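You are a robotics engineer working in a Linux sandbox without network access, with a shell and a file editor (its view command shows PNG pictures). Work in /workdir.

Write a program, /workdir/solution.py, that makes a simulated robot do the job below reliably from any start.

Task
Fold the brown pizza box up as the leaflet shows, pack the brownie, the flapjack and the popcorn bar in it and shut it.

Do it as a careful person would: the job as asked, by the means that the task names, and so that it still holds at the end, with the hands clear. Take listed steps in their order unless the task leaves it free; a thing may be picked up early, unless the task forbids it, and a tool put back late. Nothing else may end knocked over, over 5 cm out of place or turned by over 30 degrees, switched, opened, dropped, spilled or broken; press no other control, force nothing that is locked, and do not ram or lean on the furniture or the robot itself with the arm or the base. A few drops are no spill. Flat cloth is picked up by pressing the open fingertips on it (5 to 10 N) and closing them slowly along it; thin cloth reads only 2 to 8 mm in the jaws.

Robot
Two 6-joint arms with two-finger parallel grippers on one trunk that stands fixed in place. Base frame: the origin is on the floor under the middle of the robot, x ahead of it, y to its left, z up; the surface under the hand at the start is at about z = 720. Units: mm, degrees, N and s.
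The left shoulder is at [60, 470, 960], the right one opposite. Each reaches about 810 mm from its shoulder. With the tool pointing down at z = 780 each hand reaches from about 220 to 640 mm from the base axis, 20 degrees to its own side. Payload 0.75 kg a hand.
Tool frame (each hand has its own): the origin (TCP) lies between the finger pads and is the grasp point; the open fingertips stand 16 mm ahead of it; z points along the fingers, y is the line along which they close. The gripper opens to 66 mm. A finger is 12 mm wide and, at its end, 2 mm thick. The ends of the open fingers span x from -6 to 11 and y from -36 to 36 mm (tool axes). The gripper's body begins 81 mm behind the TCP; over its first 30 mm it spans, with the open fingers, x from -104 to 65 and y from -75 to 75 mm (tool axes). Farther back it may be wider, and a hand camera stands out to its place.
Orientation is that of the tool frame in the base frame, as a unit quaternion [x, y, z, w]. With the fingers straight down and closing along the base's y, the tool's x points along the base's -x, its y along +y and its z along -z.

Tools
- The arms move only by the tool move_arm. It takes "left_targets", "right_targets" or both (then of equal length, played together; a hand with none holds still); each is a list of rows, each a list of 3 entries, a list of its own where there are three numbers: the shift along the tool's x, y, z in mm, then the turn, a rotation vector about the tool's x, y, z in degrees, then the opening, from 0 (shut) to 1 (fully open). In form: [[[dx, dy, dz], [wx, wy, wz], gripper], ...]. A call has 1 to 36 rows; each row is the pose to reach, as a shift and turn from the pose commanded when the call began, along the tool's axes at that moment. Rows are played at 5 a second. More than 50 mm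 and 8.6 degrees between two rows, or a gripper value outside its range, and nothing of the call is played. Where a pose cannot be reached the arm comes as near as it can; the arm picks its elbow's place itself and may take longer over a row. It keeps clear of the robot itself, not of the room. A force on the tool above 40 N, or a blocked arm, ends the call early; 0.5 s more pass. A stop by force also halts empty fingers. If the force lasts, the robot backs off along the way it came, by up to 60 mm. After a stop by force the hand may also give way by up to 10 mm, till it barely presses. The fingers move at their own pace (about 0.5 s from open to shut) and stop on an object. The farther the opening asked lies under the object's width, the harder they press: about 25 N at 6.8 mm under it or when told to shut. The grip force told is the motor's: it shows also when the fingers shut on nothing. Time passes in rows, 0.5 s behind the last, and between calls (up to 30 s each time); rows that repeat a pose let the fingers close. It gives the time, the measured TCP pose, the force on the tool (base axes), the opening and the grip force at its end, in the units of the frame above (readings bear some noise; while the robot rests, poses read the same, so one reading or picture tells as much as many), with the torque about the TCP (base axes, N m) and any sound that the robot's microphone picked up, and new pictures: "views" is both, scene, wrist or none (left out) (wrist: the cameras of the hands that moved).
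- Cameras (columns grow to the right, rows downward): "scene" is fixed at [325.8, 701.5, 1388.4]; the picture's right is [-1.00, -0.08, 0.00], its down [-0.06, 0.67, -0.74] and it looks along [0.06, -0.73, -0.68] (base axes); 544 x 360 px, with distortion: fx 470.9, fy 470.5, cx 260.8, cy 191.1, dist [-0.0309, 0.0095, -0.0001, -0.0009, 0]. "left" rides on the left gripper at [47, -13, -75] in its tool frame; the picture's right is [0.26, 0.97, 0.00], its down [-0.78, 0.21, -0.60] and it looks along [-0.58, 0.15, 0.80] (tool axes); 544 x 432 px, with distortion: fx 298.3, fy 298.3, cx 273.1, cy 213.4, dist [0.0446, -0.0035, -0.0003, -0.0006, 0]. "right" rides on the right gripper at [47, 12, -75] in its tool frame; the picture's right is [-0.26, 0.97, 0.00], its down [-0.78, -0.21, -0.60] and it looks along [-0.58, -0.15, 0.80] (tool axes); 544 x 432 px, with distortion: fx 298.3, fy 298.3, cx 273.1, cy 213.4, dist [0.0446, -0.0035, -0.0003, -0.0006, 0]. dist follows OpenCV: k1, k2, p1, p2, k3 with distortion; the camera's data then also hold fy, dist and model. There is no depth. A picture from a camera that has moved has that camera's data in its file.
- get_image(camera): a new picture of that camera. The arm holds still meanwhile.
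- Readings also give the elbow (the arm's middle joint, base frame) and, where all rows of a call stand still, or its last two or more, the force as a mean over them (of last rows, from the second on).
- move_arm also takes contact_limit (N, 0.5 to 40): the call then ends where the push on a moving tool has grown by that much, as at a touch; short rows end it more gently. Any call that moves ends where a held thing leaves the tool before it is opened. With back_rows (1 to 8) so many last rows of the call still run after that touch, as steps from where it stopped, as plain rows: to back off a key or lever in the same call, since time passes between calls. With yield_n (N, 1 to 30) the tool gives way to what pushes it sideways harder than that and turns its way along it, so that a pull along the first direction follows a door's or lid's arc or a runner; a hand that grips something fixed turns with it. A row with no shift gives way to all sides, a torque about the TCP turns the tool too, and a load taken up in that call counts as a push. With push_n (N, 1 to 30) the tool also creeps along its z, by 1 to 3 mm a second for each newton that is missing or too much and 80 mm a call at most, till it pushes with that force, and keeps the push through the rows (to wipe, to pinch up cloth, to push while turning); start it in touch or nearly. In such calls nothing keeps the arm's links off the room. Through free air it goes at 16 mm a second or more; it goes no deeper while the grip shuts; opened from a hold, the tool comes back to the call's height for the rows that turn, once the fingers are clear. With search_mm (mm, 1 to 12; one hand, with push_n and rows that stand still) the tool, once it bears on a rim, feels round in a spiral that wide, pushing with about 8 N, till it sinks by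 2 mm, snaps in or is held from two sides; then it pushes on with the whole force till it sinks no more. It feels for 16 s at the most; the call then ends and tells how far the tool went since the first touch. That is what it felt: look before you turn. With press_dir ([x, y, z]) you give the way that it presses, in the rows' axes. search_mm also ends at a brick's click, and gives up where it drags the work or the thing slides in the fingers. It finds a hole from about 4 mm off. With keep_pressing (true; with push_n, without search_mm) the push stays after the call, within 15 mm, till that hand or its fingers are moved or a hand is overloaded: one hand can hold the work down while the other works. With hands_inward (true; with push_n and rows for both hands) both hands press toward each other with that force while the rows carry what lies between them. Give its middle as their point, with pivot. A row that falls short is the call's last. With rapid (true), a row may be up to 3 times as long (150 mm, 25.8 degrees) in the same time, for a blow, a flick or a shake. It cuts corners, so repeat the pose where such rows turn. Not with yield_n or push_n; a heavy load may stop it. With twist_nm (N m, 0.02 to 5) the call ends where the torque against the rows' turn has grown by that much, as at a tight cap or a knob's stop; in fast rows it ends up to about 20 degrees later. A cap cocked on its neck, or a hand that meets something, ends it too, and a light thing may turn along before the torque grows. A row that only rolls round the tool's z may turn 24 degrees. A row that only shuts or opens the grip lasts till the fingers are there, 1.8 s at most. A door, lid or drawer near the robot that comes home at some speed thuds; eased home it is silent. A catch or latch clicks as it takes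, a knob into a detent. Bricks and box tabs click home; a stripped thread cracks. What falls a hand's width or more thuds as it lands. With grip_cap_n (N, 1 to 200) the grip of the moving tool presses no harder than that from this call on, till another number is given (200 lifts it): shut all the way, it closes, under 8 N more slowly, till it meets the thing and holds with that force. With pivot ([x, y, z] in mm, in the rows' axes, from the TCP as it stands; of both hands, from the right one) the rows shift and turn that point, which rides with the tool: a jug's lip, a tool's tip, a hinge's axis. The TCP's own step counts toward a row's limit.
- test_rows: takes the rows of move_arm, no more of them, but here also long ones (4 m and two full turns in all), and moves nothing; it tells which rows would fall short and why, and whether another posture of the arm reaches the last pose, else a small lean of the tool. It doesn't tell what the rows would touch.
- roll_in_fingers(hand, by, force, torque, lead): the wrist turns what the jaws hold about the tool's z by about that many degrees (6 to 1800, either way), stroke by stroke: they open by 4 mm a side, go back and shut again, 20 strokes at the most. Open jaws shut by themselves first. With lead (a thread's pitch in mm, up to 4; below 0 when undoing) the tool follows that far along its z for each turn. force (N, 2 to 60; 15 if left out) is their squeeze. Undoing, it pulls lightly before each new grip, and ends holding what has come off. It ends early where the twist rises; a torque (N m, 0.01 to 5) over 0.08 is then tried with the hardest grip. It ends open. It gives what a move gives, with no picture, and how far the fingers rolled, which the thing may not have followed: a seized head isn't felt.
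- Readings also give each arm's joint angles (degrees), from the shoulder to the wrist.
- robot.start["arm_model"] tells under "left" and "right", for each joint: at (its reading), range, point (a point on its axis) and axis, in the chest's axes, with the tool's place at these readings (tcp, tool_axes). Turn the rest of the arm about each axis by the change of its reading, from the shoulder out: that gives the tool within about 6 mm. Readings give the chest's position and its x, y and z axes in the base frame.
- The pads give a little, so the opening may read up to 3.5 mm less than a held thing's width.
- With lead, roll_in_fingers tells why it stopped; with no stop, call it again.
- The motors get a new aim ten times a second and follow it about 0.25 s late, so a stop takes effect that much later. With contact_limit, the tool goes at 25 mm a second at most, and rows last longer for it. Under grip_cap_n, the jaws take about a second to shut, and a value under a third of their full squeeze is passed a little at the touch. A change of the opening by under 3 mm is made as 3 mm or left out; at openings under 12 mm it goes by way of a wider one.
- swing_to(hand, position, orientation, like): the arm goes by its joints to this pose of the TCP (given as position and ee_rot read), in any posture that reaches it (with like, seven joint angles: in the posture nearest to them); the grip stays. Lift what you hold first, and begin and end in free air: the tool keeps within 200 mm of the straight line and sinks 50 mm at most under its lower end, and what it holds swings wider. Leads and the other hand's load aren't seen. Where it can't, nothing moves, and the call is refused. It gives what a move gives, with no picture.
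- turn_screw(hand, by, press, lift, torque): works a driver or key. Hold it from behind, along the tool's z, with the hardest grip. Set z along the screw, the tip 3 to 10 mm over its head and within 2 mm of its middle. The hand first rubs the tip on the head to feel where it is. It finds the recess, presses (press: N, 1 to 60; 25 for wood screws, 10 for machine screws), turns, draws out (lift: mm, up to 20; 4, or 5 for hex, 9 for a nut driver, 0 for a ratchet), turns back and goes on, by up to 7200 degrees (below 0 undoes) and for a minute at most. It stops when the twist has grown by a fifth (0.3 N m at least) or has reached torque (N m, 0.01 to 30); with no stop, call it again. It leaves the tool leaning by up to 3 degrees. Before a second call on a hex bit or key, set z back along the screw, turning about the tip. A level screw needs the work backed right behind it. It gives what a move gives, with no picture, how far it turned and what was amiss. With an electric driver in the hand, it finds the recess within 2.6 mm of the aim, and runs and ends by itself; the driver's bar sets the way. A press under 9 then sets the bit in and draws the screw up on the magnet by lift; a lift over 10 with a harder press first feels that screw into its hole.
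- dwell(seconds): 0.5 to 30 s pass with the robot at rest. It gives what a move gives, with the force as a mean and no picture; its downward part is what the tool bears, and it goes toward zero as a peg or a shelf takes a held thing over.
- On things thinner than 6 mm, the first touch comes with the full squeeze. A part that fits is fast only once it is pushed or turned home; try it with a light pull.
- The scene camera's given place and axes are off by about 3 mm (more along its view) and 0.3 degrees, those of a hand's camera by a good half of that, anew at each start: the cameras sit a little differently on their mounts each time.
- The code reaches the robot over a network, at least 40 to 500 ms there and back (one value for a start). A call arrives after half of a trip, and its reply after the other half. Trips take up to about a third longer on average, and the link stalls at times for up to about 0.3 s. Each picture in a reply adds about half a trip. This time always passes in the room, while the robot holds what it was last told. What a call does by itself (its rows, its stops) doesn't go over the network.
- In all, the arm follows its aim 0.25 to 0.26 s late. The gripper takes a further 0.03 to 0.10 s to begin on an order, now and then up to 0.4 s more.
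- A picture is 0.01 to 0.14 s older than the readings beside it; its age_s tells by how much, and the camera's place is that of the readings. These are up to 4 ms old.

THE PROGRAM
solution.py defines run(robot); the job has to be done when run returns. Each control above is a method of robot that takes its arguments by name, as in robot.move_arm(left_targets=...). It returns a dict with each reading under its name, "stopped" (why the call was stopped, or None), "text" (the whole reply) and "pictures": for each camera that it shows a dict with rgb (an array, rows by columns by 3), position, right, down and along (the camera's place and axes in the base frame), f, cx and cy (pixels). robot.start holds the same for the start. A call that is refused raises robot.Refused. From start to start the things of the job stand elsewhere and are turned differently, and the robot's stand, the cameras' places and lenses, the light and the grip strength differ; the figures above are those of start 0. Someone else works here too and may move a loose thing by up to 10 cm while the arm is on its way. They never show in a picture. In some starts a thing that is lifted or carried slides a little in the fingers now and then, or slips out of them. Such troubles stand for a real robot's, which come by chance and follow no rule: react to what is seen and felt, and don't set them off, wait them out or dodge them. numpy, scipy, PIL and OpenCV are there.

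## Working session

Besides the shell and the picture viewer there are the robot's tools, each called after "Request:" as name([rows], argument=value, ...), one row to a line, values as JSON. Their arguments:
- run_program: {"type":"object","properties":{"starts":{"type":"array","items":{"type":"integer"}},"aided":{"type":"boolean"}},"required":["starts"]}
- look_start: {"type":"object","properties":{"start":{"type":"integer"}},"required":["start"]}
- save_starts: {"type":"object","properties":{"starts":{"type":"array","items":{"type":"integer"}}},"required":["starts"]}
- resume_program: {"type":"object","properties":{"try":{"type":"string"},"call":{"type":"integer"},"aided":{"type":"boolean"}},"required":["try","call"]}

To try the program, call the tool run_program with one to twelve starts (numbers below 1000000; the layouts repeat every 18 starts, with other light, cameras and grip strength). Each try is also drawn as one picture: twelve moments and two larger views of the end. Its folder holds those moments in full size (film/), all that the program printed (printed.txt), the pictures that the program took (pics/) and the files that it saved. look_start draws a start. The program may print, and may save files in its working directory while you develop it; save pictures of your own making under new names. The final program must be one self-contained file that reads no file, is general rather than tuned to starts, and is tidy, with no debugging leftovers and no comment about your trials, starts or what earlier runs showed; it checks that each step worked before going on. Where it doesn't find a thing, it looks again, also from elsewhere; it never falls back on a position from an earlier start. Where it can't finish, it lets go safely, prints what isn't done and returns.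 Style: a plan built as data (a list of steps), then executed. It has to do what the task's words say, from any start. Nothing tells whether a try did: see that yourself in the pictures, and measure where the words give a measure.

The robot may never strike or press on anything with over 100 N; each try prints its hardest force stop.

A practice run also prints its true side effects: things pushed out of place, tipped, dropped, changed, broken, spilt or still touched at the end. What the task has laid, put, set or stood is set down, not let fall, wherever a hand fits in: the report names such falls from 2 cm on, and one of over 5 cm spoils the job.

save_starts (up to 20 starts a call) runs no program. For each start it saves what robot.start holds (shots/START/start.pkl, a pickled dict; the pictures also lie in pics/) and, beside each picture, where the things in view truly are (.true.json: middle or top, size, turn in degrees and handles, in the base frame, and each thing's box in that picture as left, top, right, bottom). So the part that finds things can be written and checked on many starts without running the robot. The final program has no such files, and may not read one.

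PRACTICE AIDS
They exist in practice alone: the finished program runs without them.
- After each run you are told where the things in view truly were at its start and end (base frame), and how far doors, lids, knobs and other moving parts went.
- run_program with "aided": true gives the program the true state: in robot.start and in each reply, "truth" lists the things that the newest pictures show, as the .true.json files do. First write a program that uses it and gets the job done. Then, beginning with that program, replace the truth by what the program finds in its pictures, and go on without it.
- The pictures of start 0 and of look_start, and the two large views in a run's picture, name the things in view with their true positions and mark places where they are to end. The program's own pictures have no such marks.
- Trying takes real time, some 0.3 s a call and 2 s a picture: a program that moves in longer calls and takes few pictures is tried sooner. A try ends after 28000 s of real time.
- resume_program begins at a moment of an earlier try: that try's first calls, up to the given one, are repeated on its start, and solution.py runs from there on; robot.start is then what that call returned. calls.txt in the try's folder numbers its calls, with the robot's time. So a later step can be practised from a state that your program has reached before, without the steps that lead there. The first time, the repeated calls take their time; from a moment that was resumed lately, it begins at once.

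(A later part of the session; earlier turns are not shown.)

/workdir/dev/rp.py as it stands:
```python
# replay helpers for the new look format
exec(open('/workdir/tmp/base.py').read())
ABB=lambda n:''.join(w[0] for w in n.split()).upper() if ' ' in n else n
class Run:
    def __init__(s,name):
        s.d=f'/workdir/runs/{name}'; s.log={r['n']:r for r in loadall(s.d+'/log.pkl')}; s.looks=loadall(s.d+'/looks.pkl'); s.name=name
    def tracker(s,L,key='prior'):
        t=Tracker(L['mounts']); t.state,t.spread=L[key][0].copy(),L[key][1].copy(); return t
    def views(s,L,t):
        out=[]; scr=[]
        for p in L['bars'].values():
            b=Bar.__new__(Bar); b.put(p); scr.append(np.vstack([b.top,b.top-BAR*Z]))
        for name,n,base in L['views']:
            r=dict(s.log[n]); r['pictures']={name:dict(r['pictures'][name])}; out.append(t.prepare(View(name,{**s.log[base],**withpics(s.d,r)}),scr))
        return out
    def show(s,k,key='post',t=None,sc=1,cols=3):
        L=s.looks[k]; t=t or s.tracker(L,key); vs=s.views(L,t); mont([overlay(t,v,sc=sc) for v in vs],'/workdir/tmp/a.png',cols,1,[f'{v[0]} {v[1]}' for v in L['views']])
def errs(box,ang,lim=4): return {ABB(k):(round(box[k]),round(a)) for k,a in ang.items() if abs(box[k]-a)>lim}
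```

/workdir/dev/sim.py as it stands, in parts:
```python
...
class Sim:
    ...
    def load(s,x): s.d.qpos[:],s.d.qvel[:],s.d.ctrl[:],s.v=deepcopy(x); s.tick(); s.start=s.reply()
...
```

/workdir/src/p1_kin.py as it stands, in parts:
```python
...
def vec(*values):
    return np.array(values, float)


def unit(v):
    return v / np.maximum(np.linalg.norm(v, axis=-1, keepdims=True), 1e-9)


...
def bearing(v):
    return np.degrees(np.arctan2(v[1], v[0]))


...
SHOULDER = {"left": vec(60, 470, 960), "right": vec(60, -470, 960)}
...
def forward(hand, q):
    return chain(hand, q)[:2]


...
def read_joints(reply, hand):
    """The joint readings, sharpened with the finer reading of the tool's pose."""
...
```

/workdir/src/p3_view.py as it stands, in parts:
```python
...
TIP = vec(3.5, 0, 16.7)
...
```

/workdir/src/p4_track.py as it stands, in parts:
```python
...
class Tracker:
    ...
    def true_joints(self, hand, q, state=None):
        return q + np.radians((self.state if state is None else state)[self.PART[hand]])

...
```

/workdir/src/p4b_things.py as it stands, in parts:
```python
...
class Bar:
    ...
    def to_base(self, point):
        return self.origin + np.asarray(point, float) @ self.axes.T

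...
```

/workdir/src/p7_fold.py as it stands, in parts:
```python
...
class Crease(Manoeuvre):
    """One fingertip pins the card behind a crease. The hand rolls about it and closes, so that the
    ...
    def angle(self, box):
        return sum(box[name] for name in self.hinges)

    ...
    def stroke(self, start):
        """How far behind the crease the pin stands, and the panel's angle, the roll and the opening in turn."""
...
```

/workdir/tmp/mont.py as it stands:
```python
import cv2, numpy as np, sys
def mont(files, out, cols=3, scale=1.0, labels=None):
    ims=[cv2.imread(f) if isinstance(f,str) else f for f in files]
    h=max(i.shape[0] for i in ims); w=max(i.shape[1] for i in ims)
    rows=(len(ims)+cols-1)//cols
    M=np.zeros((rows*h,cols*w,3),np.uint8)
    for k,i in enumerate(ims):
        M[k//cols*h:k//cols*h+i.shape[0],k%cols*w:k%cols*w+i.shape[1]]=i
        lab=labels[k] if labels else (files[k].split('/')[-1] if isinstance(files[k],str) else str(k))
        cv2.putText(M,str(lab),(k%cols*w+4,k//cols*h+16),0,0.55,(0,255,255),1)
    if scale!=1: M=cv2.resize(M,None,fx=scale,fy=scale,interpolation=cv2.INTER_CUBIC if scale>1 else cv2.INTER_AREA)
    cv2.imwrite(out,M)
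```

```bash
cd /workdir && cat > tmp/cr.py <<'E'
import sys; A=sys.argv[1:]
exec(open('/workdir/dev/rp.py').read())
np.set_printoptions(precision=0)
NAME={'s0':['far side'],'s1':['near side'],'s6':['top','inner'],'s7':['far wing'],'s8':['near wing'],'s9':['flap']}
rows=[]
for d in sorted(glob.glob(f'runs/{A[0]}*')):
    R=Run(d.split('/')[-1]); log=R.log
    for k,L in enumerate(R.looks):
        if L['tag'] in NAME and len(L['ranges'])==1 and list(L['ranges'].values())[0][1]!=110 and L['slid']==36:
            P=R.looks[k-1]; names=NAME[L['tag']]; c=Crease(names,0); a0,a1=(sum(x['ang'].get(n,0) for n in names) for x in(P,L)); B=R.tracker(P,'post').box; t=R.tracker(P,'post')
            mv=[log[n] for n in range(P['views'][-1][1]+1,L['views'][0][1]) if log[n]['want']]
            i=next((i for i,r in enumerate(mv) if list(r['want'].values())[0][4].any()),None)
            if i is None or len(mv)<i+3: continue
            h=list(mv[i]['want'])[0]; out=B.axes@c.out; D=[]
            for r in mv[i:i+3]:
                p,rot=forward(h,t.true_joints(h,read_joints(r,h))); g=r[h+'_grip_width']; sg=np.sign(rot[:,1]@out); tips=[p+rot@(TIP+s*sg*g/2*Y) for s in(-1,1)]; F=vec(*r[h+'_wrist_force'])
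                hinge=B.to_base(c.middle); D.append(dict(zi=tips[0][2]-720,zo=tips[1][2]-720,xi=(tips[0]-hinge)@out,xo=(tips[1]-hinge)@out-c.width,Fz=F[2],Fo=F@out,g=g,gf=r[h+'_gripper_force'],T=vec(*r[h+'_torque'])@np.cross(Z,out),pitch=np.degrees(np.arcsin(rot[2,0]))))
            rad=unit((p-SHOULDER[h])[:2]); B1=R.tracker(L,'post').box
            rows.append(dict(run=R.name,k=k,n=mv[i]['n'],name=names[0],h=h,a0=a0,a1=a1,e0=c.angle(B),rel=(bearing(out)-bearing(rad)+180)%360-180,r=np.linalg.norm((p-SHOULDER[h])[:2]),flip=sg,D=D,moved=(B1.origin-B.origin)@out))
pickle.dump(rows,open(f'tmp/cr{A[0]}.pkl','wb'))
for r in sorted(rows,key=lambda r:(r['name'],r['run'],r['k'])):
    if eval(A[1]):
        a,b,c=r['D']; print(f"{r['run'][9:]:>2} {ABB(r['name']):4} {r['h'][0]}{r['flip']:+.0f} rel{r['rel']:4.0f} r{r['r']:.0f} {r['a0']:2.0f}/{r['e0']:2.0f}>{r['a1']:2.0f}|zi{a['zi']:.1f} zo{a['zo']:4.1f} xo{a['xo']:2.0f} F{a['Fz']:2.0f}|zi{b['zi']:.1f} zo{b['zo']:.1f} xo{b['xo']:2.0f} F{b['Fz']:2.0f} g{b['g']:.0f}/{b['gf']:.0f}|F{c['Fz']:2.0f} g{c['g']:.0f}/{c['gf']:.0f} m{r['moved']:.0f}")
E
python3 tmp/cr.py 027 "r['e0']<8"
```

```text
 0 FS   r-1 rel -32 r535  0/-0> 9|zi3.1 zo 0.3 xo 5 F21|zi2.7 zo2.1 xo-6 F14 g55/6|F15 g28/0 m7
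 0 FS   r-1 rel -32 r548  9/ 8>22|zi3.4 zo 0.4 xo 4 F18|zi2.8 zo1.5 xo-6 F14 g56/7|F16 g48/7 m-9
 1 FS   r-1 rel -36 r504  0/-0> 6|zi3.6 zo 0.8 xo 5 F21|zi3.6 zo3.4 xo-4 F15 g58/7|F19 g27/0 m7
 1 FS   r-1 rel -36 r521  6/ 3>17|zi3.6 zo 0.9 xo 6 F21|zi3.5 zo3.0 xo-2 F15 g58/4|F13 g46/5 m-10
13 FS   r-1 rel -42 r506  0/-0>17|zi3.4 zo 0.4 xo 4 F20|zi2.8 zo2.2 xo-5 F13 g56/4|F16 g52/5 m-7
14 FS   r-1 rel -35 r490  0/-0> 9|zi3.1 zo 0.1 xo 5 F19|zi2.8 zo2.1 xo-5 F14 g57/6|F15 g33/0 m5
14 FS   r-1 rel -35 r501  9/ 8>20|zi3.0 zo 0.6 xo 7 F16|zi2.9 zo2.4 xo-6 F12 g57/6|F16 g46/6 m-12
15 FS   r-1 rel -42 r498  0/-0> 4|zi3.2 zo 0.6 xo 5 F18|zi3.3 zo2.7 xo-4 F13 g59/6|F11 g17/0 m13
15 FS   r-1 rel -41 r518  4/ 3>19|zi4.0 zo 1.1 xo 5 F22|zi3.9 zo3.1 xo-4 F14 g57/4|F15 g50/6 m-7
16 FS   r-1 rel -32 r549  0/-0>17|zi1.5 zo-0.9 xo 6 F15|zi1.8 zo1.0 xo-5 F14 g60/5|F15 g45/0 m-5
17 FS   r-1 rel -21 r464  0/-0> 3|zi2.7 zo-0.6 xo 2 F21|zi2.2 zo0.9 xo-7 F13 g57/4|F11 g20/0 m11
17 FS   r-1 rel -21 r481  3/ 1>18|zi2.9 zo-0.2 xo 3 F19|zi2.3 zo1.0 xo-6 F14 g57/5|F14 g50/7 m-9
 2 FS   r-1 rel -57 r544  0/-0>16|zi2.6 zo-0.5 xo 4 F19|zi2.2 zo1.4 xo-3 F14 g55/7|F18 g52/6 m-4
 5 FS   r-1 rel -32 r460  0/-0> 7|zi4.0 zo 1.0 xo 3 F23|zi3.6 zo3.0 xo-4 F16 g57/6|F 7 g0/12 m20
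 5 FS   r-1 rel -32 r472  7/ 5>20|zi3.5 zo 1.2 xo 6 F19|zi3.6 zo2.8 xo-6 F16 g57/6|F14 g46/7 m-12
 6 FS   r-1 rel -27 r525  0/-0> 5|zi3.2 zo 0.5 xo 5 F19|zi2.7 zo1.9 xo-7 F16 g54/6|F10 g0/24 m17
 6 FS   r-1 rel -25 r541  5/ 4>19|zi3.4 zo 0.6 xo 4 F20|zi3.3 zo2.5 xo-5 F16 g56/8|F16 g51/6 m-7
 7 FS   r-1 rel -88 r508  0/-0> 0|zi3.3 zo 0.7 xo 7 F18|zi3.1 zo2.7 xo-3 F10 g57/4|F10 g0/6 m10
 7 FS   r-1 rel -88 r510  0/-1> 0|zi3.5 zo 0.7 xo 6 F21|zi3.3 zo3.1 xo-3 F11 g56/9|F 9 g6/0 m5
 7 FS   r-1 rel -88 r532  0/-1> 0|zi3.5 zo 0.8 xo 6 F19|zi3.4 zo3.1 xo 1 F12 g58/12|F 7 g0/0 m13
 7 FS   r-1 rel -88 r504  0/-1> 0|zi3.5 zo 0.7 xo 4 F21|zi3.3 zo2.9 xo 1 F10 g58/8|F11 g12/0 m7
 7 FS   r-1 rel -89 r464  0/-1> 0|zi3.5 zo 0.8 xo 5 F20|zi3.2 zo2.6 xo-2 F10 g59/7|F 9 g6/0 m11
 7 FS   r-1 rel -89 r466  0/-0> 1|zi3.6 zo 0.9 xo 6 F23|zi3.2 zo3.1 xo 1 F12 g58/6|F 8 g0/25 m11
 7 FS   r-1 rel -89 r543  1/-0> 0|zi3.2 zo 0.5 xo 6 F20|zi3.3 zo3.3 xo-0 F11 g58/13|F10 g0/0 m11
 7 FS   r-1 rel -90 r544  0/-0> 0|zi3.5 zo 0.7 xo 4 F20|zi3.4 zo2.8 xo-3 F11 g59/6|F10 g8/0 m3
 7 FS   r-1 rel -93 r476  0/-1> 1|zi3.2 zo 0.4 xo 6 F18|zi3.2 zo2.8 xo-7 F 7 g54/8|F 8 g10/0 m5
 7 FS   r-1 rel -93 r476  1/-1> 1|zi3.5 zo 0.6 xo 4 F19|zi3.0 zo2.7 xo-2 F10 g57/5|F 8 g8/0 m8
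 9 FS   r-1 rel -48 r503  0/-0>14|zi2.5 zo-0.7 xo 4 F21|zi1.7 zo1.0 xo-4 F14 g55/5|F14 g46/8 m-9
 0 FW   r-1 rel -29 r412  0/ 0> 5|zi3.1 zo 0.3 xo 7 F18|zi2.9 zo1.4 xo-3 F13 g58/5|F13 g0/9 m17
 1 FW   r-1 rel -39 r298  0/ 0> 0|zi2.5 zo-0.1 xo 8 F18|zi2.5 zo1.2 xo-4 F 8 g58/8|F 3 g0/26 m7
 1 FW   r-1 rel -36 r308  0/ 4> 0|zi2.8 zo-0.3 xo 5 F22|zi2.7 zo1.3 xo-4 F 9 g59/6|F 7 g0/8 m12
 1 FW   r-1 rel -37 r341  0/ 3> 1|zi2.6 zo 0.1 xo 6 F18|zi2.8 zo1.7 xo-3 F11 g60/5|F 9 g0/19 m15
 1 FW   r-1 rel -36 r361  1/ 4> 0|zi2.4 zo-0.3 xo 6 F18|zi2.6 zo1.6 xo-4 F15 g60/7|F 8 g0/26 m15
 1 FW   r-1 rel -29 r359  0/ 3> 1|zi2.5 zo 0.0 xo 8 F18|zi2.5 zo1.4 xo-5 F11 g58/6|F 7 g0/26 m11
 1 FW   r-1 rel -27 r376  1/ 4> 7|zi2.4 zo-0.4 xo 6 F20|zi2.6 zo1.6 xo-3 F13 g60/7|F20 g0/0 m16
13 FW   r-1 rel -51 r258  0/ 0> 0|zi2.8 zo-0.1 xo 7 F13|zi2.7 zo1.6 xo-3 F 8 g58/5|F 3 g0/9 m4
14 FW   r-1 rel -29 r402  0/ 0> 4|zi3.0 zo 0.4 xo 8 F19|zi2.8 zo1.4 xo-4 F13 g57/4|F13 g0/0 m18
15 FW   r-1 rel -20 r439  0/ 0> 5|zi3.6 zo 0.9 xo 7 F20|zi3.8 zo2.7 xo-3 F15 g61/7|F 8 g0/0 m16
16 FW   r-1 rel -29 r426  0/ 0>11|zi1.4 zo-1.4 xo 7 F17|zi1.5 zo-0.2 xo-5 F11 g60/4|F 6 g0/3 m13
 2 FW   r-1 rel -45 r423  0/ 0> 1|zi2.3 zo-0.4 xo 7 F16|zi2.4 zo1.3 xo-1 F11 g60/8|F13 g4/0 m15
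 2 FW   r-1 rel -31 r401  1/ 6>20|zi2.3 zo-0.4 xo 8 F18|zi2.4 zo1.3 xo-3 F11 g59/6|F32 g52/9 m-2
 6 FW   r-1 rel -20 r475  0/ 0>11|zi2.4 zo-0.4 xo 6 F15|zi2.2 zo0.6 xo-6 F14 g59/12|F 9 g11/0 m14
 9 FW   r-1 rel -33 r407  0/ 0> 2|zi3.4 zo 0.4 xo 3 F22|zi2.9 zo1.2 xo-4 F13 g60/5|F17 g1/0 m13
 9 FW   r-1 rel -30 r435  2/ 7>20|zi3.6 zo 0.5 xo 5 F21|zi2.8 zo1.4 xo-7 F15 g56/7|F15 g47/8 m-8
 0 flap r-1 rel-106 r380  0/ 0>24|zi3.0 zo 0.1 xo 6 F16|zi2.9 zo2.3 xo 4 F16 g61/6|F26 g53/7 m-2
 1 flap r-1 rel-109 r371  0/ 0>12|zi2.7 zo-0.3 xo 5 F22|zi2.4 zo1.5 xo-2 F13 g59/6|F 4 g30/0 m-13
13 flap r-1 rel-108 r352  0/ 0>24|zi2.9 zo-0.2 xo 6 F12|zi2.5 zo1.7 xo 1 F13 g59/4|F22 g52/8 m-1
14 flap r-1 rel-109 r344  0/ 0>22|zi2.7 zo-0.2 xo 7 F20|zi2.5 zo1.8 xo-0 F17 g59/12|F28 g52/6 m-3
15 flap r-1 rel-109 r363  1/ 0> 0|zi3.9 zo 0.6 xo 5 F22|zi3.0 zo2.4 xo-3 F16 g56/7|F 5 g0/26 m-0
 2 flap r-1 rel-108 r369  1/ 0>14|zi2.9 zo-0.4 xo 4 F16|zi2.1 zo1.4 xo-2 F12 g58/6|F 4 g34/0 m-10
 6 flap r-1 rel-109 r362  0/ 0>24|zi1.9 zo-1.0 xo 6 F20|zi1.8 zo1.3 xo 3 F21 g62/6|F21 g54/7 m-5
 9 flap r-1 rel-108 r358  0/ 0>20|zi3.9 zo 0.5 xo 4 F18|zi3.1 zo2.2 xo-0 F17 g54/6|F22 g49/7 m-4
 0 NS   r+1 rel 126 r475  0/ 0> 5|zi3.3 zo 0.2 xo 3 F18|zi3.1 zo2.9 xo-0 F20 g62/6|F 7 g23/0 m5
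 0 NS   r+1 rel 126 r468  5/ 6>20|zi3.0 zo 0.0 xo 6 F20|zi3.0 zo2.7 xo-4 F20 g58/3|F16 g52/7 m-10
 1 NS   r+1 rel 120 r453  0/ 0>17|zi3.7 zo 0.6 xo 3 F23|zi3.5 zo2.7 xo-2 F21 g61/6|F22 g57/6 m-7
13 NS   r+1 rel 113 r434  0/ 0>18|zi3.1 zo 0.0 xo 5 F21|zi3.2 zo2.7 xo-1 F20 g60/12|F26 g56/7 m-2
14 NS   r+1 rel 130 r405  0/-0>18|zi2.3 zo-0.6 xo 5 F20|zi2.4 zo2.0 xo-2 F19 g60/5|F19 g55/8 m-7
15 NS   r+1 rel 128 r445  0/ 0>16|zi3.9 zo 0.9 xo 5 F20|zi3.8 zo3.3 xo-2 F20 g60/4|F20 g56/6 m-6
16 NS   r+1 rel 120 r467  0/ 0>18|zi3.1 zo 0.1 xo 5 F18|zi3.1 zo2.6 xo-0 F19 g60/4|F20 g56/7 m-5
17 NS   r+1 rel 139 r357  0/ 0> 5|zi2.4 zo-0.5 xo 3 F16|zi2.4 zo2.4 xo 0 F18 g62/7|F 6 g29/0 m3
17 NS   r+1 rel 139 r351  5/ 7>22|zi2.2 zo-0.4 xo 5 F20|zi2.2 zo1.8 xo-2 F19 g59/8|F22 g55/8 m-6
 2 NS   r+1 rel 111 r518  0/ 0> 0|zi2.2 zo-0.6 xo 5 F16|zi2.4 zo1.9 xo-2 F15 g59/6|F 6 g15/0 m6
 2 NS   r+1 rel 111 r517  0/ 1> 5|zi1.8 zo-1.1 xo 5 F18|zi1.9 zo1.6 xo-1 F19 g60/6|F 6 g12/0 m5
 2 NS   l+1 rel-133 r457  5/ 6>21|zi2.0 zo-1.2 xo 4 F15|zi1.7 zo1.5 xo 1 F18 g61/6|F17 g56/6 m-3
 5 NS   r+1 rel 121 r410  0/ 0> 0|zi3.4 zo 0.4 xo 4 F20|zi3.6 zo3.0 xo-3 F19 g61/5|F 4 g12/0 m6
 5 NS   r+1 rel 121 r409  0/ 1> 0|zi3.4 zo 0.7 xo 5 F20|zi3.4 zo3.0 xo-4 F20 g59/5|F 4 g6/0 m8
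 5 NS   r+1 rel 118 r428  0/ 0>18|zi3.4 zo 0.6 xo 3 F22|zi3.3 zo3.1 xo-4 F21 g61/5|F22 g56/8 m-7
 6 NS   r+1 rel 124 r491  0/ 0>13|zi3.9 zo 0.8 xo 3 F18|zi3.6 zo3.3 xo-1 F19 g62/5|F 4 g11/0 m9
 9 NS   r+1 rel 120 r480  0/ 0> 0|zi1.3 zo-1.3 xo 6 F19|zi1.6 zo1.5 xo-2 F18 g58/6|F 4 g0/0 m11
 9 NS   r+1 rel 120 r479  0/ 1> 1|zi1.0 zo-1.5 xo 4 F20|zi1.3 zo1.4 xo-3 F18 g60/5|F 3 g0/16 m9
 9 NS   r+1 rel 118 r513  1/ 1> 1|zi0.9 zo-1.8 xo 5 F13|zi1.2 zo0.9 xo-1 F17 g59/4|F 4 g0/17 m10
 9 NS   r-1 rel 125 r472  1/ 1>11|zi1.4 zo-1.6 xo 4 F15|zi1.7 zo1.7 xo 0 F16 g61/4|F 6 g30/0 m2
 0 NW   r+1 rel 148 r318  0/ 0> 1|zi3.3 zo 0.2 xo 4 F15|zi3.2 zo1.9 xo-6 F 8 g58/7|F 3 g1/0 m-5
 1 NW   r+1 rel 146 r317  1/ 0>25|zi2.6 zo-0.3 xo 5 F18|zi2.4 zo1.2 xo-1 F17 g64/7|F22 g56/6 m-3
13 NW   r+1 rel 145 r306  1/ 0>24|zi2.4 zo-0.3 xo 6 F26|zi2.6 zo1.6 xo-1 F20 g60/6|F32 g53/6 m-4
14 NW   r+1 rel 147 r318  1/ 0> 0|zi2.5 zo-0.5 xo 6 F13|zi2.6 zo1.4 xo-0 F13 g62/5|F 4 g12/0 m-0
14 NW   r+1 rel 144 r313  0/ 4> 2|zi2.3 zo-0.4 xo 7 F22|zi2.3 zo1.6 xo 0 F19 g60/6|F 4 g0/0 m-1
14 NW   r-1 rel 142 r304  2/ 8>23|zi2.2 zo-0.3 xo 7 F15|zi2.3 zo1.5 xo-0 F17 g60/5|F22 g54/9 m-7
15 NW   r+1 rel 145 r313  1/ 0>24|zi3.3 zo 0.4 xo 6 F21|zi3.1 zo1.8 xo-1 F15 g62/6|F27 g55/6 m-3
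 2 NW   r+1 rel 147 r319  1/ 0> 2|zi2.7 zo-0.6 xo 4 F18|zi2.4 zo1.1 xo-4 F 9 g61/7|F 2 g11/0 m-6
 2 NW   r+1 rel 146 r320  2/ 6>21|zi2.4 zo-0.5 xo 4 F12|zi2.4 zo1.3 xo-5 F10 g60/6|F12 g52/6 m-11
 6 NW   r+1 rel 145 r314  1/ 0>24|zi2.6 zo-0.4 xo 5 F14|zi2.4 zo1.0 xo-2 F10 g63/5|F23 g55/6 m-6
 9 NW   r+1 rel 144 r310  1/ 0>25|zi2.5 zo-0.6 xo 5 F14|zi2.8 zo1.8 xo 1 F14 g63/6|F24 g55/8 m-2
 0 top  l-1 rel 152 r483  0/ 0> 3|zi1.1 zo-1.7 xo 4 F14|zi0.9 zo0.8 xo 1 F17 g63/6|F 2 g0/7 m6
 0 top  l-1 rel 152 r480  3/-1> 2|zi1.0 zo-1.7 xo 5 F14|zi0.9 zo0.3 xo-1 F16 g61/6|F 1 g0/0 m-1
 0 top  l+1 rel 151 r487  2/ 1> 3|zi0.9 zo-1.8 xo 4 F14|zi0.9 zo0.5 xo-2 F13 g63/6|F 3 g0/14 m-7
 0 top  l+1 rel 146 r483  3/ 3> 8|zi0.9 zo-1.8 xo 4 F15|zi0.7 zo0.8 xo 2 F17 g63/5|F 3 g4/0 m9
 0 top  l+1 rel 144 r480  8/ 7>13|zi0.8 zo-1.9 xo 4 F14|zi0.7 zo0.6 xo 1 F16 g62/6|F12 g50/8 m-9
 1 top  r+1 rel  41 r543  0/ 0> 5|zi3.4 zo 1.1 xo 7 F18|zi3.6 zo3.3 xo-3 F15 g60/6|F16 g50/9 m-12
 1 top  r+1 rel  42 r535  5/ 6> 8|zi4.1 zo 0.8 xo 3 F22|zi3.4 zo2.7 xo-0 F13 g60/5|F13 g50/6 m-8
 1 top  r+1 rel  43 r527  8/ 3>12|zi3.5 zo 0.6 xo 5 F19|zi3.4 zo3.2 xo-1 F13 g62/4|F13 g50/9 m-9
 1 top  r+1 rel  43 r502 12/ 6>14|zi3.1 zo 0.6 xo 6 F18|zi3.2 zo3.3 xo-4 F13 g58/6|F14 g48/10 m-10
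13 top  r+1 rel  33 r532  0/ 1> 5|zi2.9 zo 0.0 xo 5 F15|zi2.9 zo2.3 xo-2 F11 g61/6|F 5 g0/16 m11
13 top  r+1 rel  31 r533  5/ 7> 5|zi2.7 zo 0.0 xo 8 F14|zi2.7 zo2.3 xo-1 F11 g60/5|F 1 g0/4 m1
13 top  r+1 rel  31 r533  5/ 5> 5|zi2.5 zo 0.2 xo 7 F12|zi2.9 zo2.4 xo-4 F10 g60/5|F 3 g0/16 m2
13 top  r+1 rel  32 r551  5/ 1> 7|zi2.6 zo 0.1 xo 6 F15|zi2.7 zo2.4 xo-1 F12 g62/4|F11 g50/9 m-12
13 top  r+1 rel  35 r530 11/ 6>12|zi2.5 zo 0.2 xo 7 F12|zi2.5 zo1.8 xo-3 F10 g60/5|F 9 g50/6 m-9
14 top  r+1 rel  43 r532  0/ 0> 3|zi0.9 zo-1.6 xo 7 F14|zi1.0 zo0.5 xo-3 F11 g60/6|F 4 g0/4 m10
14 top  r+1 rel  42 r545  3/ 7> 9|zi0.6 zo-2.0 xo 5 F14|zi0.8 zo0.1 xo-5 F12 g60/7|F12 g50/9 m-12
15 top  l+1 rel 162 r451  0/ 0> 2|zi1.7 zo-0.8 xo 6 F19|zi1.6 zo0.6 xo-5 F14 g59/7|F 1 g1/0 m-6
15 top  l+1 rel 161 r456  2/ 3> 9|zi1.6 zo-1.3 xo 4 F17|zi1.7 zo1.3 xo-0 F18 g62/6|F15 g58/6 m-4
16 top  l+1 rel 162 r458  0/ 0> 0|zi5.1 zo 1.8 xo 1 F18|zi2.0 zo1.9 xo-9 F19 g42/4|F 3 g0/10 m7
16 top  l+1 rel 162 r454  0/ 3> 5|zi2.0 zo-1.0 xo 3 F16|zi2.0 zo1.3 xo-1 F16 g64/6|F 3 g0/0 m3
16 top  l-1 rel 161 r449  5/ 7>11|zi2.1 zo-0.9 xo 3 F18|zi2.1 zo1.3 xo-1 F18 g64/6|F13 g50/7 m-9
17 top  r+1 rel  54 r506  0/ 0> 6|zi3.4 zo 0.9 xo 6 F15|zi3.0 zo2.8 xo-2 F13 g62/7|F 4 g0/0 m14
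 2 top  l+1 rel 121 r466  0/ 0> 8|zi1.3 zo-1.5 xo 5 F16|zi1.5 zo1.5 xo-1 F17 g62/6|F14 g58/6 m-9
 5 top  r-1 rel  28 r556  0/ 1> 6|zi3.2 zo 0.6 xo 5 F18|zi2.8 zo1.9 xo-5 F16 g61/6|F15 g50/8 m-14
 5 top  r+1 rel  31 r549  8/ 7>14|zi2.9 zo 0.0 xo 5 F20|zi2.8 zo1.9 xo-3 F14 g60/7|F15 g50/8 m-9
 6 top  l-1 rel 151 r482  0/ 0> 6|zi2.3 zo-0.7 xo 4 F18|zi2.0 zo1.6 xo-2 F17 g63/7|F 1 g0/25 m6
 6 top  l+1 rel 150 r482  6/ 1>12|zi2.3 zo-0.7 xo 3 F16|zi2.0 zo1.0 xo-3 F16 g63/4|F13 g56/5 m-8
 9 top  l-1 rel 150 r478  0/ 0> 2|zi2.1 zo-0.4 xo 6 F21|zi2.3 zo1.5 xo-4 F15 g60/6|F 1 g0/1 m-4
 9 top  l-1 rel 149 r486  2/-4> 4|zi2.4 zo-0.1 xo 5 F20|zi2.3 zo1.7 xo-4 F16 g61/5|F 2 g0/2 m2
 9 top  l+1 rel 146 r492  4/-1> 6|zi2.9 zo-0.6 xo 2 F15|zi2.2 zo1.4 xo-1 F17 g60/5|F12 g50/8 m-8
 9 top  r+1 rel  41 r542  6/ 6>10|zi0.7 zo-2.1 xo 4 F18|zi0.7 zo-0.5 xo-6 F13 g62/6|F11 g49/8 m-13
 9 top  r+1 rel  43 r531 10/ 7>14|zi0.5 zo-2.5 xo 3 F14|zi0.8 zo-0.5 xo-6 F11 g62/4|F13 g50/8 m-12
```

```bash
cd /workdir; python3 - <<'E'
exec(open('/workdir/tmp/base.py').read())
for h in (['far side'],['far wing'],['top','inner']):
    b,st=Crease(h,0).stroke(0); print(h,round(b,1),np.array(st).round(1).tolist())
E
```

```text
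['far side'] 12.3 [[0.0, -2.5, 61.6], [0.9, -1.8, 61.6], [1.8, -1.1, 61.6], [3.0, -0.1, 61.5], [4.8, 1.3, 61.5], [7.0, 3.1, 61.4], [10.0, 5.5, 61.3], [13.0, 7.9, 61.1], [18.6, 12.5, 60.8], [24.3, 17.0, 60.4], [29.9, 21.6, 59.8], [35.5, 26.2, 59.2], [41.2, 30.9, 58.5], [46.8, 35.0, 57.7]]
['far wing'] 21.5 [[0.0, -2.5, 60.1], [0.9, -1.9, 60.1], [1.8, -1.3, 60.1], [3.0, -0.6, 60.1], [4.8, 0.6, 60.0], [7.0, 2.0, 60.0], [10.0, 3.9, 59.8], [13.0, 5.9, 59.7], [18.6, 9.5, 59.2], [24.3, 13.1, 58.7], [29.9, 16.8, 58.0], [35.5, 20.5, 57.2], [41.2, 24.2, 56.3], [46.8, 27.9, 55.2], [52.4, 31.7, 54.1], [58.1, 35.0, 52.8]]
['top', 'inner'] 9.4 [[0.0, -2.5, 61.6], [0.9, -1.7, 61.6], [1.8, -1.0, 61.6], [3.0, 0.0, 61.5], [4.8, 1.6, 61.5], [7.0, 3.4, 61.4], [10.0, 6.0, 61.3], [13.0, 8.5, 61.2], [18.6, 13.3, 60.8], [24.3, 18.2, 60.5], [29.9, 23.0, 60.0], [35.5, 27.9, 59.5], [41.2, 32.8, 58.9]]
```

```bash
cd /workdir && ls runs/027_start16/scene* | sed -n '1p;$p'; python3 - <<'E'
exec(open('/workdir/tmp/base.py').read())
f=[sorted(glob.glob('runs/027_start16/scene*'))[-1],sorted(glob.glob('runs/027_start16/right*'))[1],sorted(glob.glob('runs/027_start17/scene*'))[-1],sorted(glob.glob('runs/027_start5/scene*'))[-1]]
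mont([cv2.imread(x) for x in f],'tmp/a.png',2,1,f)
E
```

```text
runs/027_start16/scene_000_.jpg
runs/027_start16/scene_428_s7.jpg
```

View /workdir/tmp/a.png

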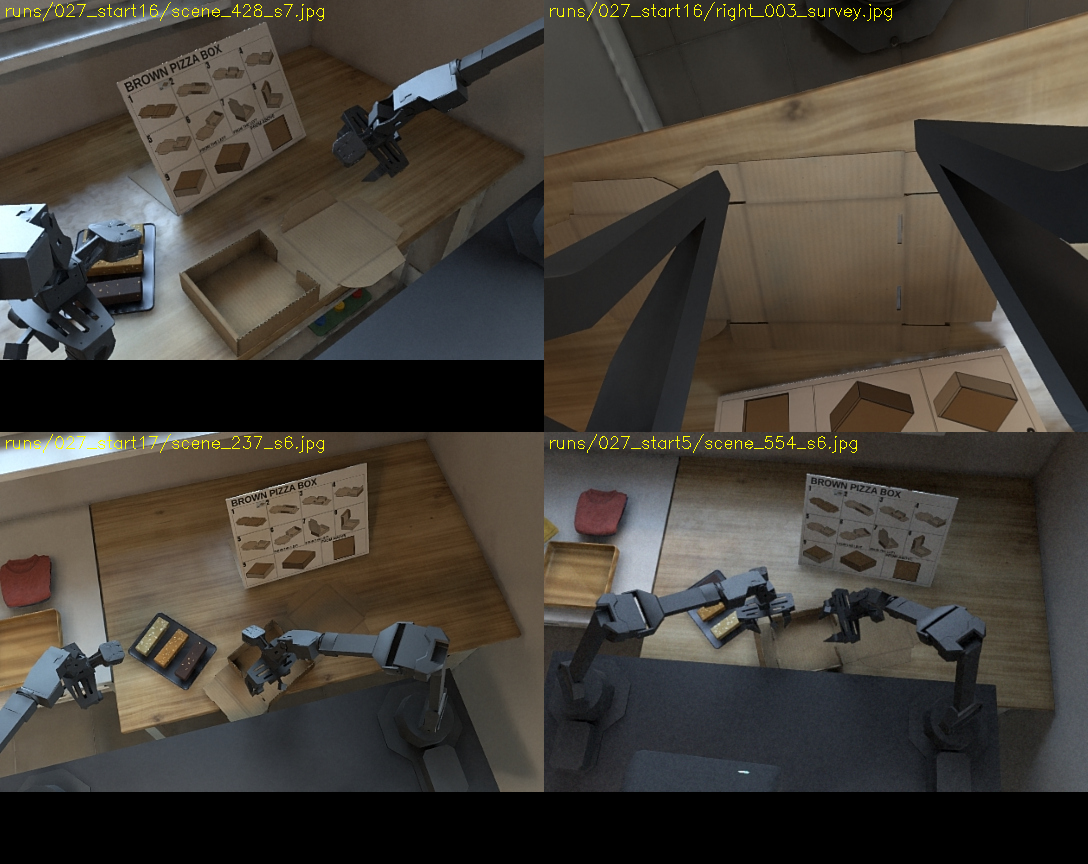

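```bash
cd /workdir && export OMP_NUM_THREADS=1; python3 tmp/cr.py 027 "r['e0']>=8 and r['name'] in('far wing','near wing','flap')" | cut -c1-135 | sed -E 's/\|zi[^|]*\|zi[^|]* (g[0-9]+\/[0-9]+)\|/ \1 /' | awk '{printf "%s%s",$0,(NR%2?"  ##  ":"\n")}'; python3 - <<'E'
import pickle
for r in pickle.load(open('/workdir/tmp/cr027.pkl','rb')):
    if abs(r['a0']-r['e0'])>7.5: print(r['run'][9:],r['k']-2,r['name'],round(r['a0']),round(r['e0']),end='; ')
E
```

```text
 0 FW   r-1 rel -25 r463  5/10> 8 g58/7 F 0 g56/0 m-2  ##   0 FW   r-1 rel -26 r425  8/12> 8 g59/6 F28 g46/0 m0
 0 FW   r-1 rel -25 r444  8/12> 8 g60/6 F 0 g57/0 m-3  ##   0 FW   r-1 rel -29 r444  8/10> 8 g60/6 F-0 g58/0 m-4
 0 FW   r-1 rel -34 r425  8/12> 8 g59/7 F32 g44/0 m-6  ##   0 FW   r-1 rel -28 r382  8/12> 7 g59/6 F30 g41/0 m-1
 0 FW   r-1 rel -29 r381  7/11> 8 g59/6 F28 g44/0 m-3  ##   0 FW   r-1 rel -38 r408  8/11> 8 g59/6 F30 g45/0 m-5
 0 FW   r-1 rel -29 r353  8/11>19 g56/5 F23 g45/8 m-4  ##   0 FW   r-1 rel -32 r340 19/20>33 g58/6 F-1 g50/1 m-4
 0 FW   r-1 rel -37 r316 33/34>62 g54/4 F28 g20/0 m-2  ##   0 FW   r-1 rel -36 r333 62/58>93 g15/9 F 0 g66/0 m-3
 1 FW   r-1 rel -24 r410  7/ 9>21 g60/4 F29 g48/3 m-4  ##   1 FW   r-1 rel -27 r397 21/20>33 g58/8 F30 g38/9 m-23
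 1 FW   r-1 rel -32 r364 33/28>73 g51/5 F26 g14/0 m-2  ##   1 FW   r-1 rel -31 r379 73/70>93 g15/0 F 2 g66/0 m-7
13 FW   r-1 rel -49 r264  0/13> 0 g58/4 F23 g41/0 m-6  ##  13 FW   r-1 rel -51 r265  0/13> 5 g61/4 F27 g44/0 m2
13 FW   r-1 rel -49 r251  5/12>26 g59/5 F32 g50/11 m2  ##  13 FW   r-1 rel -30 r400 26/31>34 g57/8 F19 g34/9 m-23
13 FW   r-1 rel -34 r366 34/29>62 g52/4 F19 g14/0 m-2  ##  13 FW   r-1 rel -35 r381 62/60>94 g13/6 F 2 g66/0 m1
14 FW   r-1 rel -26 r453  4/12> 7 g60/7 F 0 g56/0 m-1  ##  14 FW   r-1 rel -27 r444  7/12> 7 g61/5 F 0 g58/0 m-2
14 FW   r-1 rel -31 r446  7/11> 7 g61/6 F 0 g58/0 m-2  ##  14 FW   r-1 rel -32 r438  7/12> 7 g61/3 F-1 g58/0 m-1
14 FW   r-1 rel -30 r393  7/13>21 g60/6 F22 g48/6 m-2  ##  14 FW   r-1 rel -32 r378 21/21>32 g57/8 F34 g40/10 m-19
14 FW   r-1 rel -38 r355 32/28>42 g55/6 F35 g36/9 m-14  ##  14 FW   r-1 rel -44 r331 42/37>74 g49/2 F28 g16/0 m-1
14 FW   r-1 rel -42 r345 74/72>95 g14/0 F 1 g66/0 m1  ##  15 FW   r-1 rel -19 r466  5/19>28 g63/4 F26 g49/10 m-27
15 FW   r-1 rel -21 r430 28/27>57 g57/7 F25 g18/0 m-12  ##  15 FW   r-1 rel -21 r444 57/52>88 g14/10 F 1 g66/0 m-4
15 FW   r-1 rel -27 r384 88/87>103 g15/0 F26 g15/0 m6  ##  16 FW   r-1 rel -25 r476 11/14>13 g59/5 F-1 g56/0 m-9
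16 FW   r-1 rel -29 r432 13/15>13 g58/4 F27 g39/0 m-2  ##  16 FW   r-1 rel -30 r425 13/14>13 g57/4 F27 g38/0 m-2
16 FW   r-1 rel -34 r428 13/15>13 g58/5 F28 g42/0 m-4  ##  16 FW   r-1 rel -36 r418 13/15>13 g59/5 F29 g43/0 m-4
16 FW   r-1 rel -25 r419 13/15>13 g59/6 F29 g39/0 m-3  ##  16 FW   r-1 rel -26 r434 13/14>14 g58/6 F-0 g56/2 m-2
16 FW   r-1 rel -35 r438 14/16>19 g58/4 F26 g46/7 m-5  ##  16 FW   r-1 rel -30 r471 19/19>20 g58/5 F 1 g54/0 m-2
16 FW   r-1 rel -24 r403 20/20>27 g56/5 F26 g37/10 m-21  ##  16 FW   r-1 rel -21 r455 27/24>29 g55/5 F21 g36/12 m-21
16 FW   r-1 rel -21 r455 29/27>31 g55/5 F21 g35/11 m-20  ##   2 FW   r-1 rel -32 r397 20/21>32 g54/7 F29 g37/10 m-21
 2 FW   r-1 rel -36 r366 32/24>64 g53/6 F29 g14/0 m1  ##   2 FW   r-1 rel -36 r382 64/60>92 g14/9 F 1 g66/0 m2
 6 FW   r-1 rel -28 r407 11/13>13 g58/8 F25 g44/0 m-3  ##   6 FW   r-1 rel -31 r398 13/14>13 g56/7 F25 g37/0 m-1
 6 FW   r-1 rel -35 r406 13/13>13 g58/6 F23 g45/0 m-3  ##   6 FW   r-1 rel -37 r397 13/14>13 g58/9 F23 g38/0 m-5
 6 FW   r-1 rel -34 r369 13/15>26 g55/7 F20 g42/9 m-12  ##   6 FW   r-1 rel -37 r352 26/23>32 g56/6 F32 g38/9 m-26
 6 FW   r-1 rel -43 r322 32/29>61 g56/4 F31 g19/0 m-4  ##   6 FW   r-1 rel -42 r338 61/59>94 g14/8 F 2 g66/0 m-2
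 9 FW   r-1 rel -32 r421 20/21>29 g55/6 F25 g35/11 m-23  ##   9 FW   r-1 rel -37 r387 29/25>60 g53/4 F29 g16/0 m-4
 9 FW   r-1 rel -38 r400 60/57>92 g15/10 F 0 g66/0 m-2  ##   0 flap r-1 rel-109 r386 24/33>58 g57/6 F26 g22/0 m-10
 0 flap r-1 rel-107 r384 58/50>70 g25/0 F-3 g65/0 m-3  ##   0 flap r-1 rel-108 r391 70/62>95 g14/1 F-2 g66/0 m1
 0 flap r-1 rel-112 r406 95/92>103 g14/0 F13 g14/0 m3  ##   1 flap r-1 rel-109 r386 12/15>19 g56/3 F10 g38/0 m-24
 1 flap r-1 rel-112 r409 19/20>26 g56/6 F22 g35/11 m-33  ##   1 flap r-1 rel-109 r389 26/21>34 g56/7 F21 g31/10 m-31
 1 flap r-1 rel-113 r409 34/35>62 g45/1 F12 g16/0 m-13  ##   1 flap r-1 rel-110 r406 62/58>83 g14/10 F-4 g66/0 m-24
 1 flap r-1 rel-111 r382 83/82>102 g15/0 F 9 g15/0 m-8  ##  13 flap r-1 rel-110 r360 24/19>30 g53/5 F27 g35/9 m-32
13 flap r-1 rel-116 r375 30/25>62 g51/5 F16 g12/0 m-10  ##  13 flap r+1 rel-115 r366 62/59>94 g15/13 F-2 g66/0 m-5
13 flap r-1 rel-114 r357 94/95>103 g14/0 F13 g14/0 m6  ##  14 flap r-1 rel-111 r354 22/32>59 g58/7 F28 g22/0 m-9
14 flap r-1 rel-110 r353 59/54>93 g14/12 F-3 g66/0 m-1  ##  14 flap r-1 rel-115 r373 93/91>103 g16/0 F13 g16/0 m6
15 flap r-1 rel-106 r368  0/ 8>15 g58/7 F14 g44/0 m-17  ##  15 flap r-1 rel-108 r389 15/25>44 g59/4 F30 g41/0 m-19
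15 flap r-1 rel-113 r406 44/44>67 g45/0 F14 g20/0 m-10  ##  15 flap r+1 rel-110 r393 67/65>92 g14/9 F-2 g66/0 m-10
15 flap r+1 rel-115 r420 92/90>103 g14/0 F 9 g14/0 m-3  ##   2 flap r-1 rel-109 r382 14/23>19 g58/7 F23 g37/10 m-37
 2 flap r-1 rel-114 r408 19/18>20 g58/8 F10 g16/0 m-26  ##   2 flap r-1 rel-108 r385 20/19>29 g54/7 F22 g35/10 m-30
 2 flap r-1 rel-112 r400 29/23>66 g55/7 F14 g16/0 m-4  ##   2 flap r+1 rel-111 r369 66/63>89 g14/9 F-2 g66/0 m-22
 2 flap r+1 rel-118 r399 89/87>103 g15/0 F 6 g15/0 m-5  ##   6 flap r-1 rel-111 r381 24/29>67 g59/12 F18 g22/0 m-3
 6 flap r-1 rel-106 r376 67/63>93 g14/0 F-3 g66/0 m-6  ##   6 flap r+1 rel-112 r390 93/89>103 g14/0 F 6 g14/0 m1
 9 flap r-1 rel-111 r370 20/27>31 g54/6 F32 g34/13 m-31  ##   9 flap r+1 rel-116 r374 31/31>69 g53/3 F20 g16/0 m-8
 9 flap r+1 rel-115 r368 69/64>95 g12/1 F-3 g66/0 m5  ##   9 flap r+1 rel-119 r386 95/91>103 g16/0 F11 g16/0 m3
 0 NW   r+1 rel 147 r314  1/ 9> 1 g63/7 F20 g48/0 m-5  ##   0 NW   r+1 rel 148 r322  1/ 9> 2 g63/6 F23 g47/0 m-5
 0 NW   r-1 rel 150 r321  2/ 9>24 g60/6 F27 g52/11 m-8  ##   0 NW   r-1 rel 150 r332 24/17>45 g58/7 F24 g38/0 m0
 0 NW   r-1 rel 152 r349 45/41>68 g46/0 F20 g18/1 m-5  ##   0 NW   r-1 rel 150 r334 68/66>93 g14/1 F-3 g66/0 m-1
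 1 NW   r+1 rel 148 r330 25/22>66 g59/3 F22 g19/0 m-1  ##   1 NW   r+1 rel 148 r317 66/64>93 g14/1 F-4 g66/0 m-3
13 NW   r+1 rel 146 r324 24/21>38 g53/7 F32 g37/10 m-22  ##  13 NW   r+1 rel 149 r327 38/35>74 g46/4 F20 g16/1 m-2
13 NW   r+1 rel 147 r315 74/73>95 g14/1 F-2 g66/0 m-3  ##  14 NW   r-1 rel 142 r312 23/16>37 g55/5 F15 g39/2 m-9
14 NW   r-1 rel 145 r332 37/31>72 g50/4 F20 g15/1 m-0  ##  14 NW   r-1 rel 144 r321 72/71>94 g16/0 F-3 g66/0 m-4
15 NW   r+1 rel 148 r325 24/25>64 g57/13 F27 g18/0 m-1  ##  15 NW   r+1 rel 148 r310 64/61>94 g14/9 F-3 g66/0 m0
 2 NW   r+1 rel 148 r329 21/15>33 g56/4 F14 g40/3 m-10  ##   2 NW   r+1 rel 149 r324 33/30>36 g55/4 F25 g34/10 m-20
 2 NW   r+1 rel 149 r328 36/30>55 g49/4 F14 g14/0 m-7  ##   2 NW   r+1 rel 151 r319 55/52>81 g15/12 F-3 g66/0 m-8
 2 NW   r+1 rel 151 r342 81/80>102 g14/0 F10 g14/0 m0  ##   6 NW   r+1 rel 148 r328 24/21>65 g58/6 F22 g18/0 m-1
 6 NW   r+1 rel 147 r312 65/64>93 g14/0 F-3 g66/0 m-1  ##   9 NW   r+1 rel 146 r314 25/17>46 g58/4 F19 g39/0 m1
 9 NW   r+1 rel 147 r329 46/41>70 g45/2 F17 g18/0 m-2  ##   9 NW   r+1 rel 145 r312 70/68>93 g14/0 F-3 g66/0 m-3
0 78 near wing 1 9; 0 82 near wing 2 9; 0 93 flap 24 33; 0 95 flap 58 50; 0 97 flap 70 62; 13 73 far wing 0 13; 13 75 far wing 0 13; 14 81 flap 22 32; 15 40 far wing 5 19; 15 58 flap 0 8; 15 60 flap 15 25; 2 44 far wing 32 24; 2 72 flap 14 23; 9 71 near wing 25 17; 
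```

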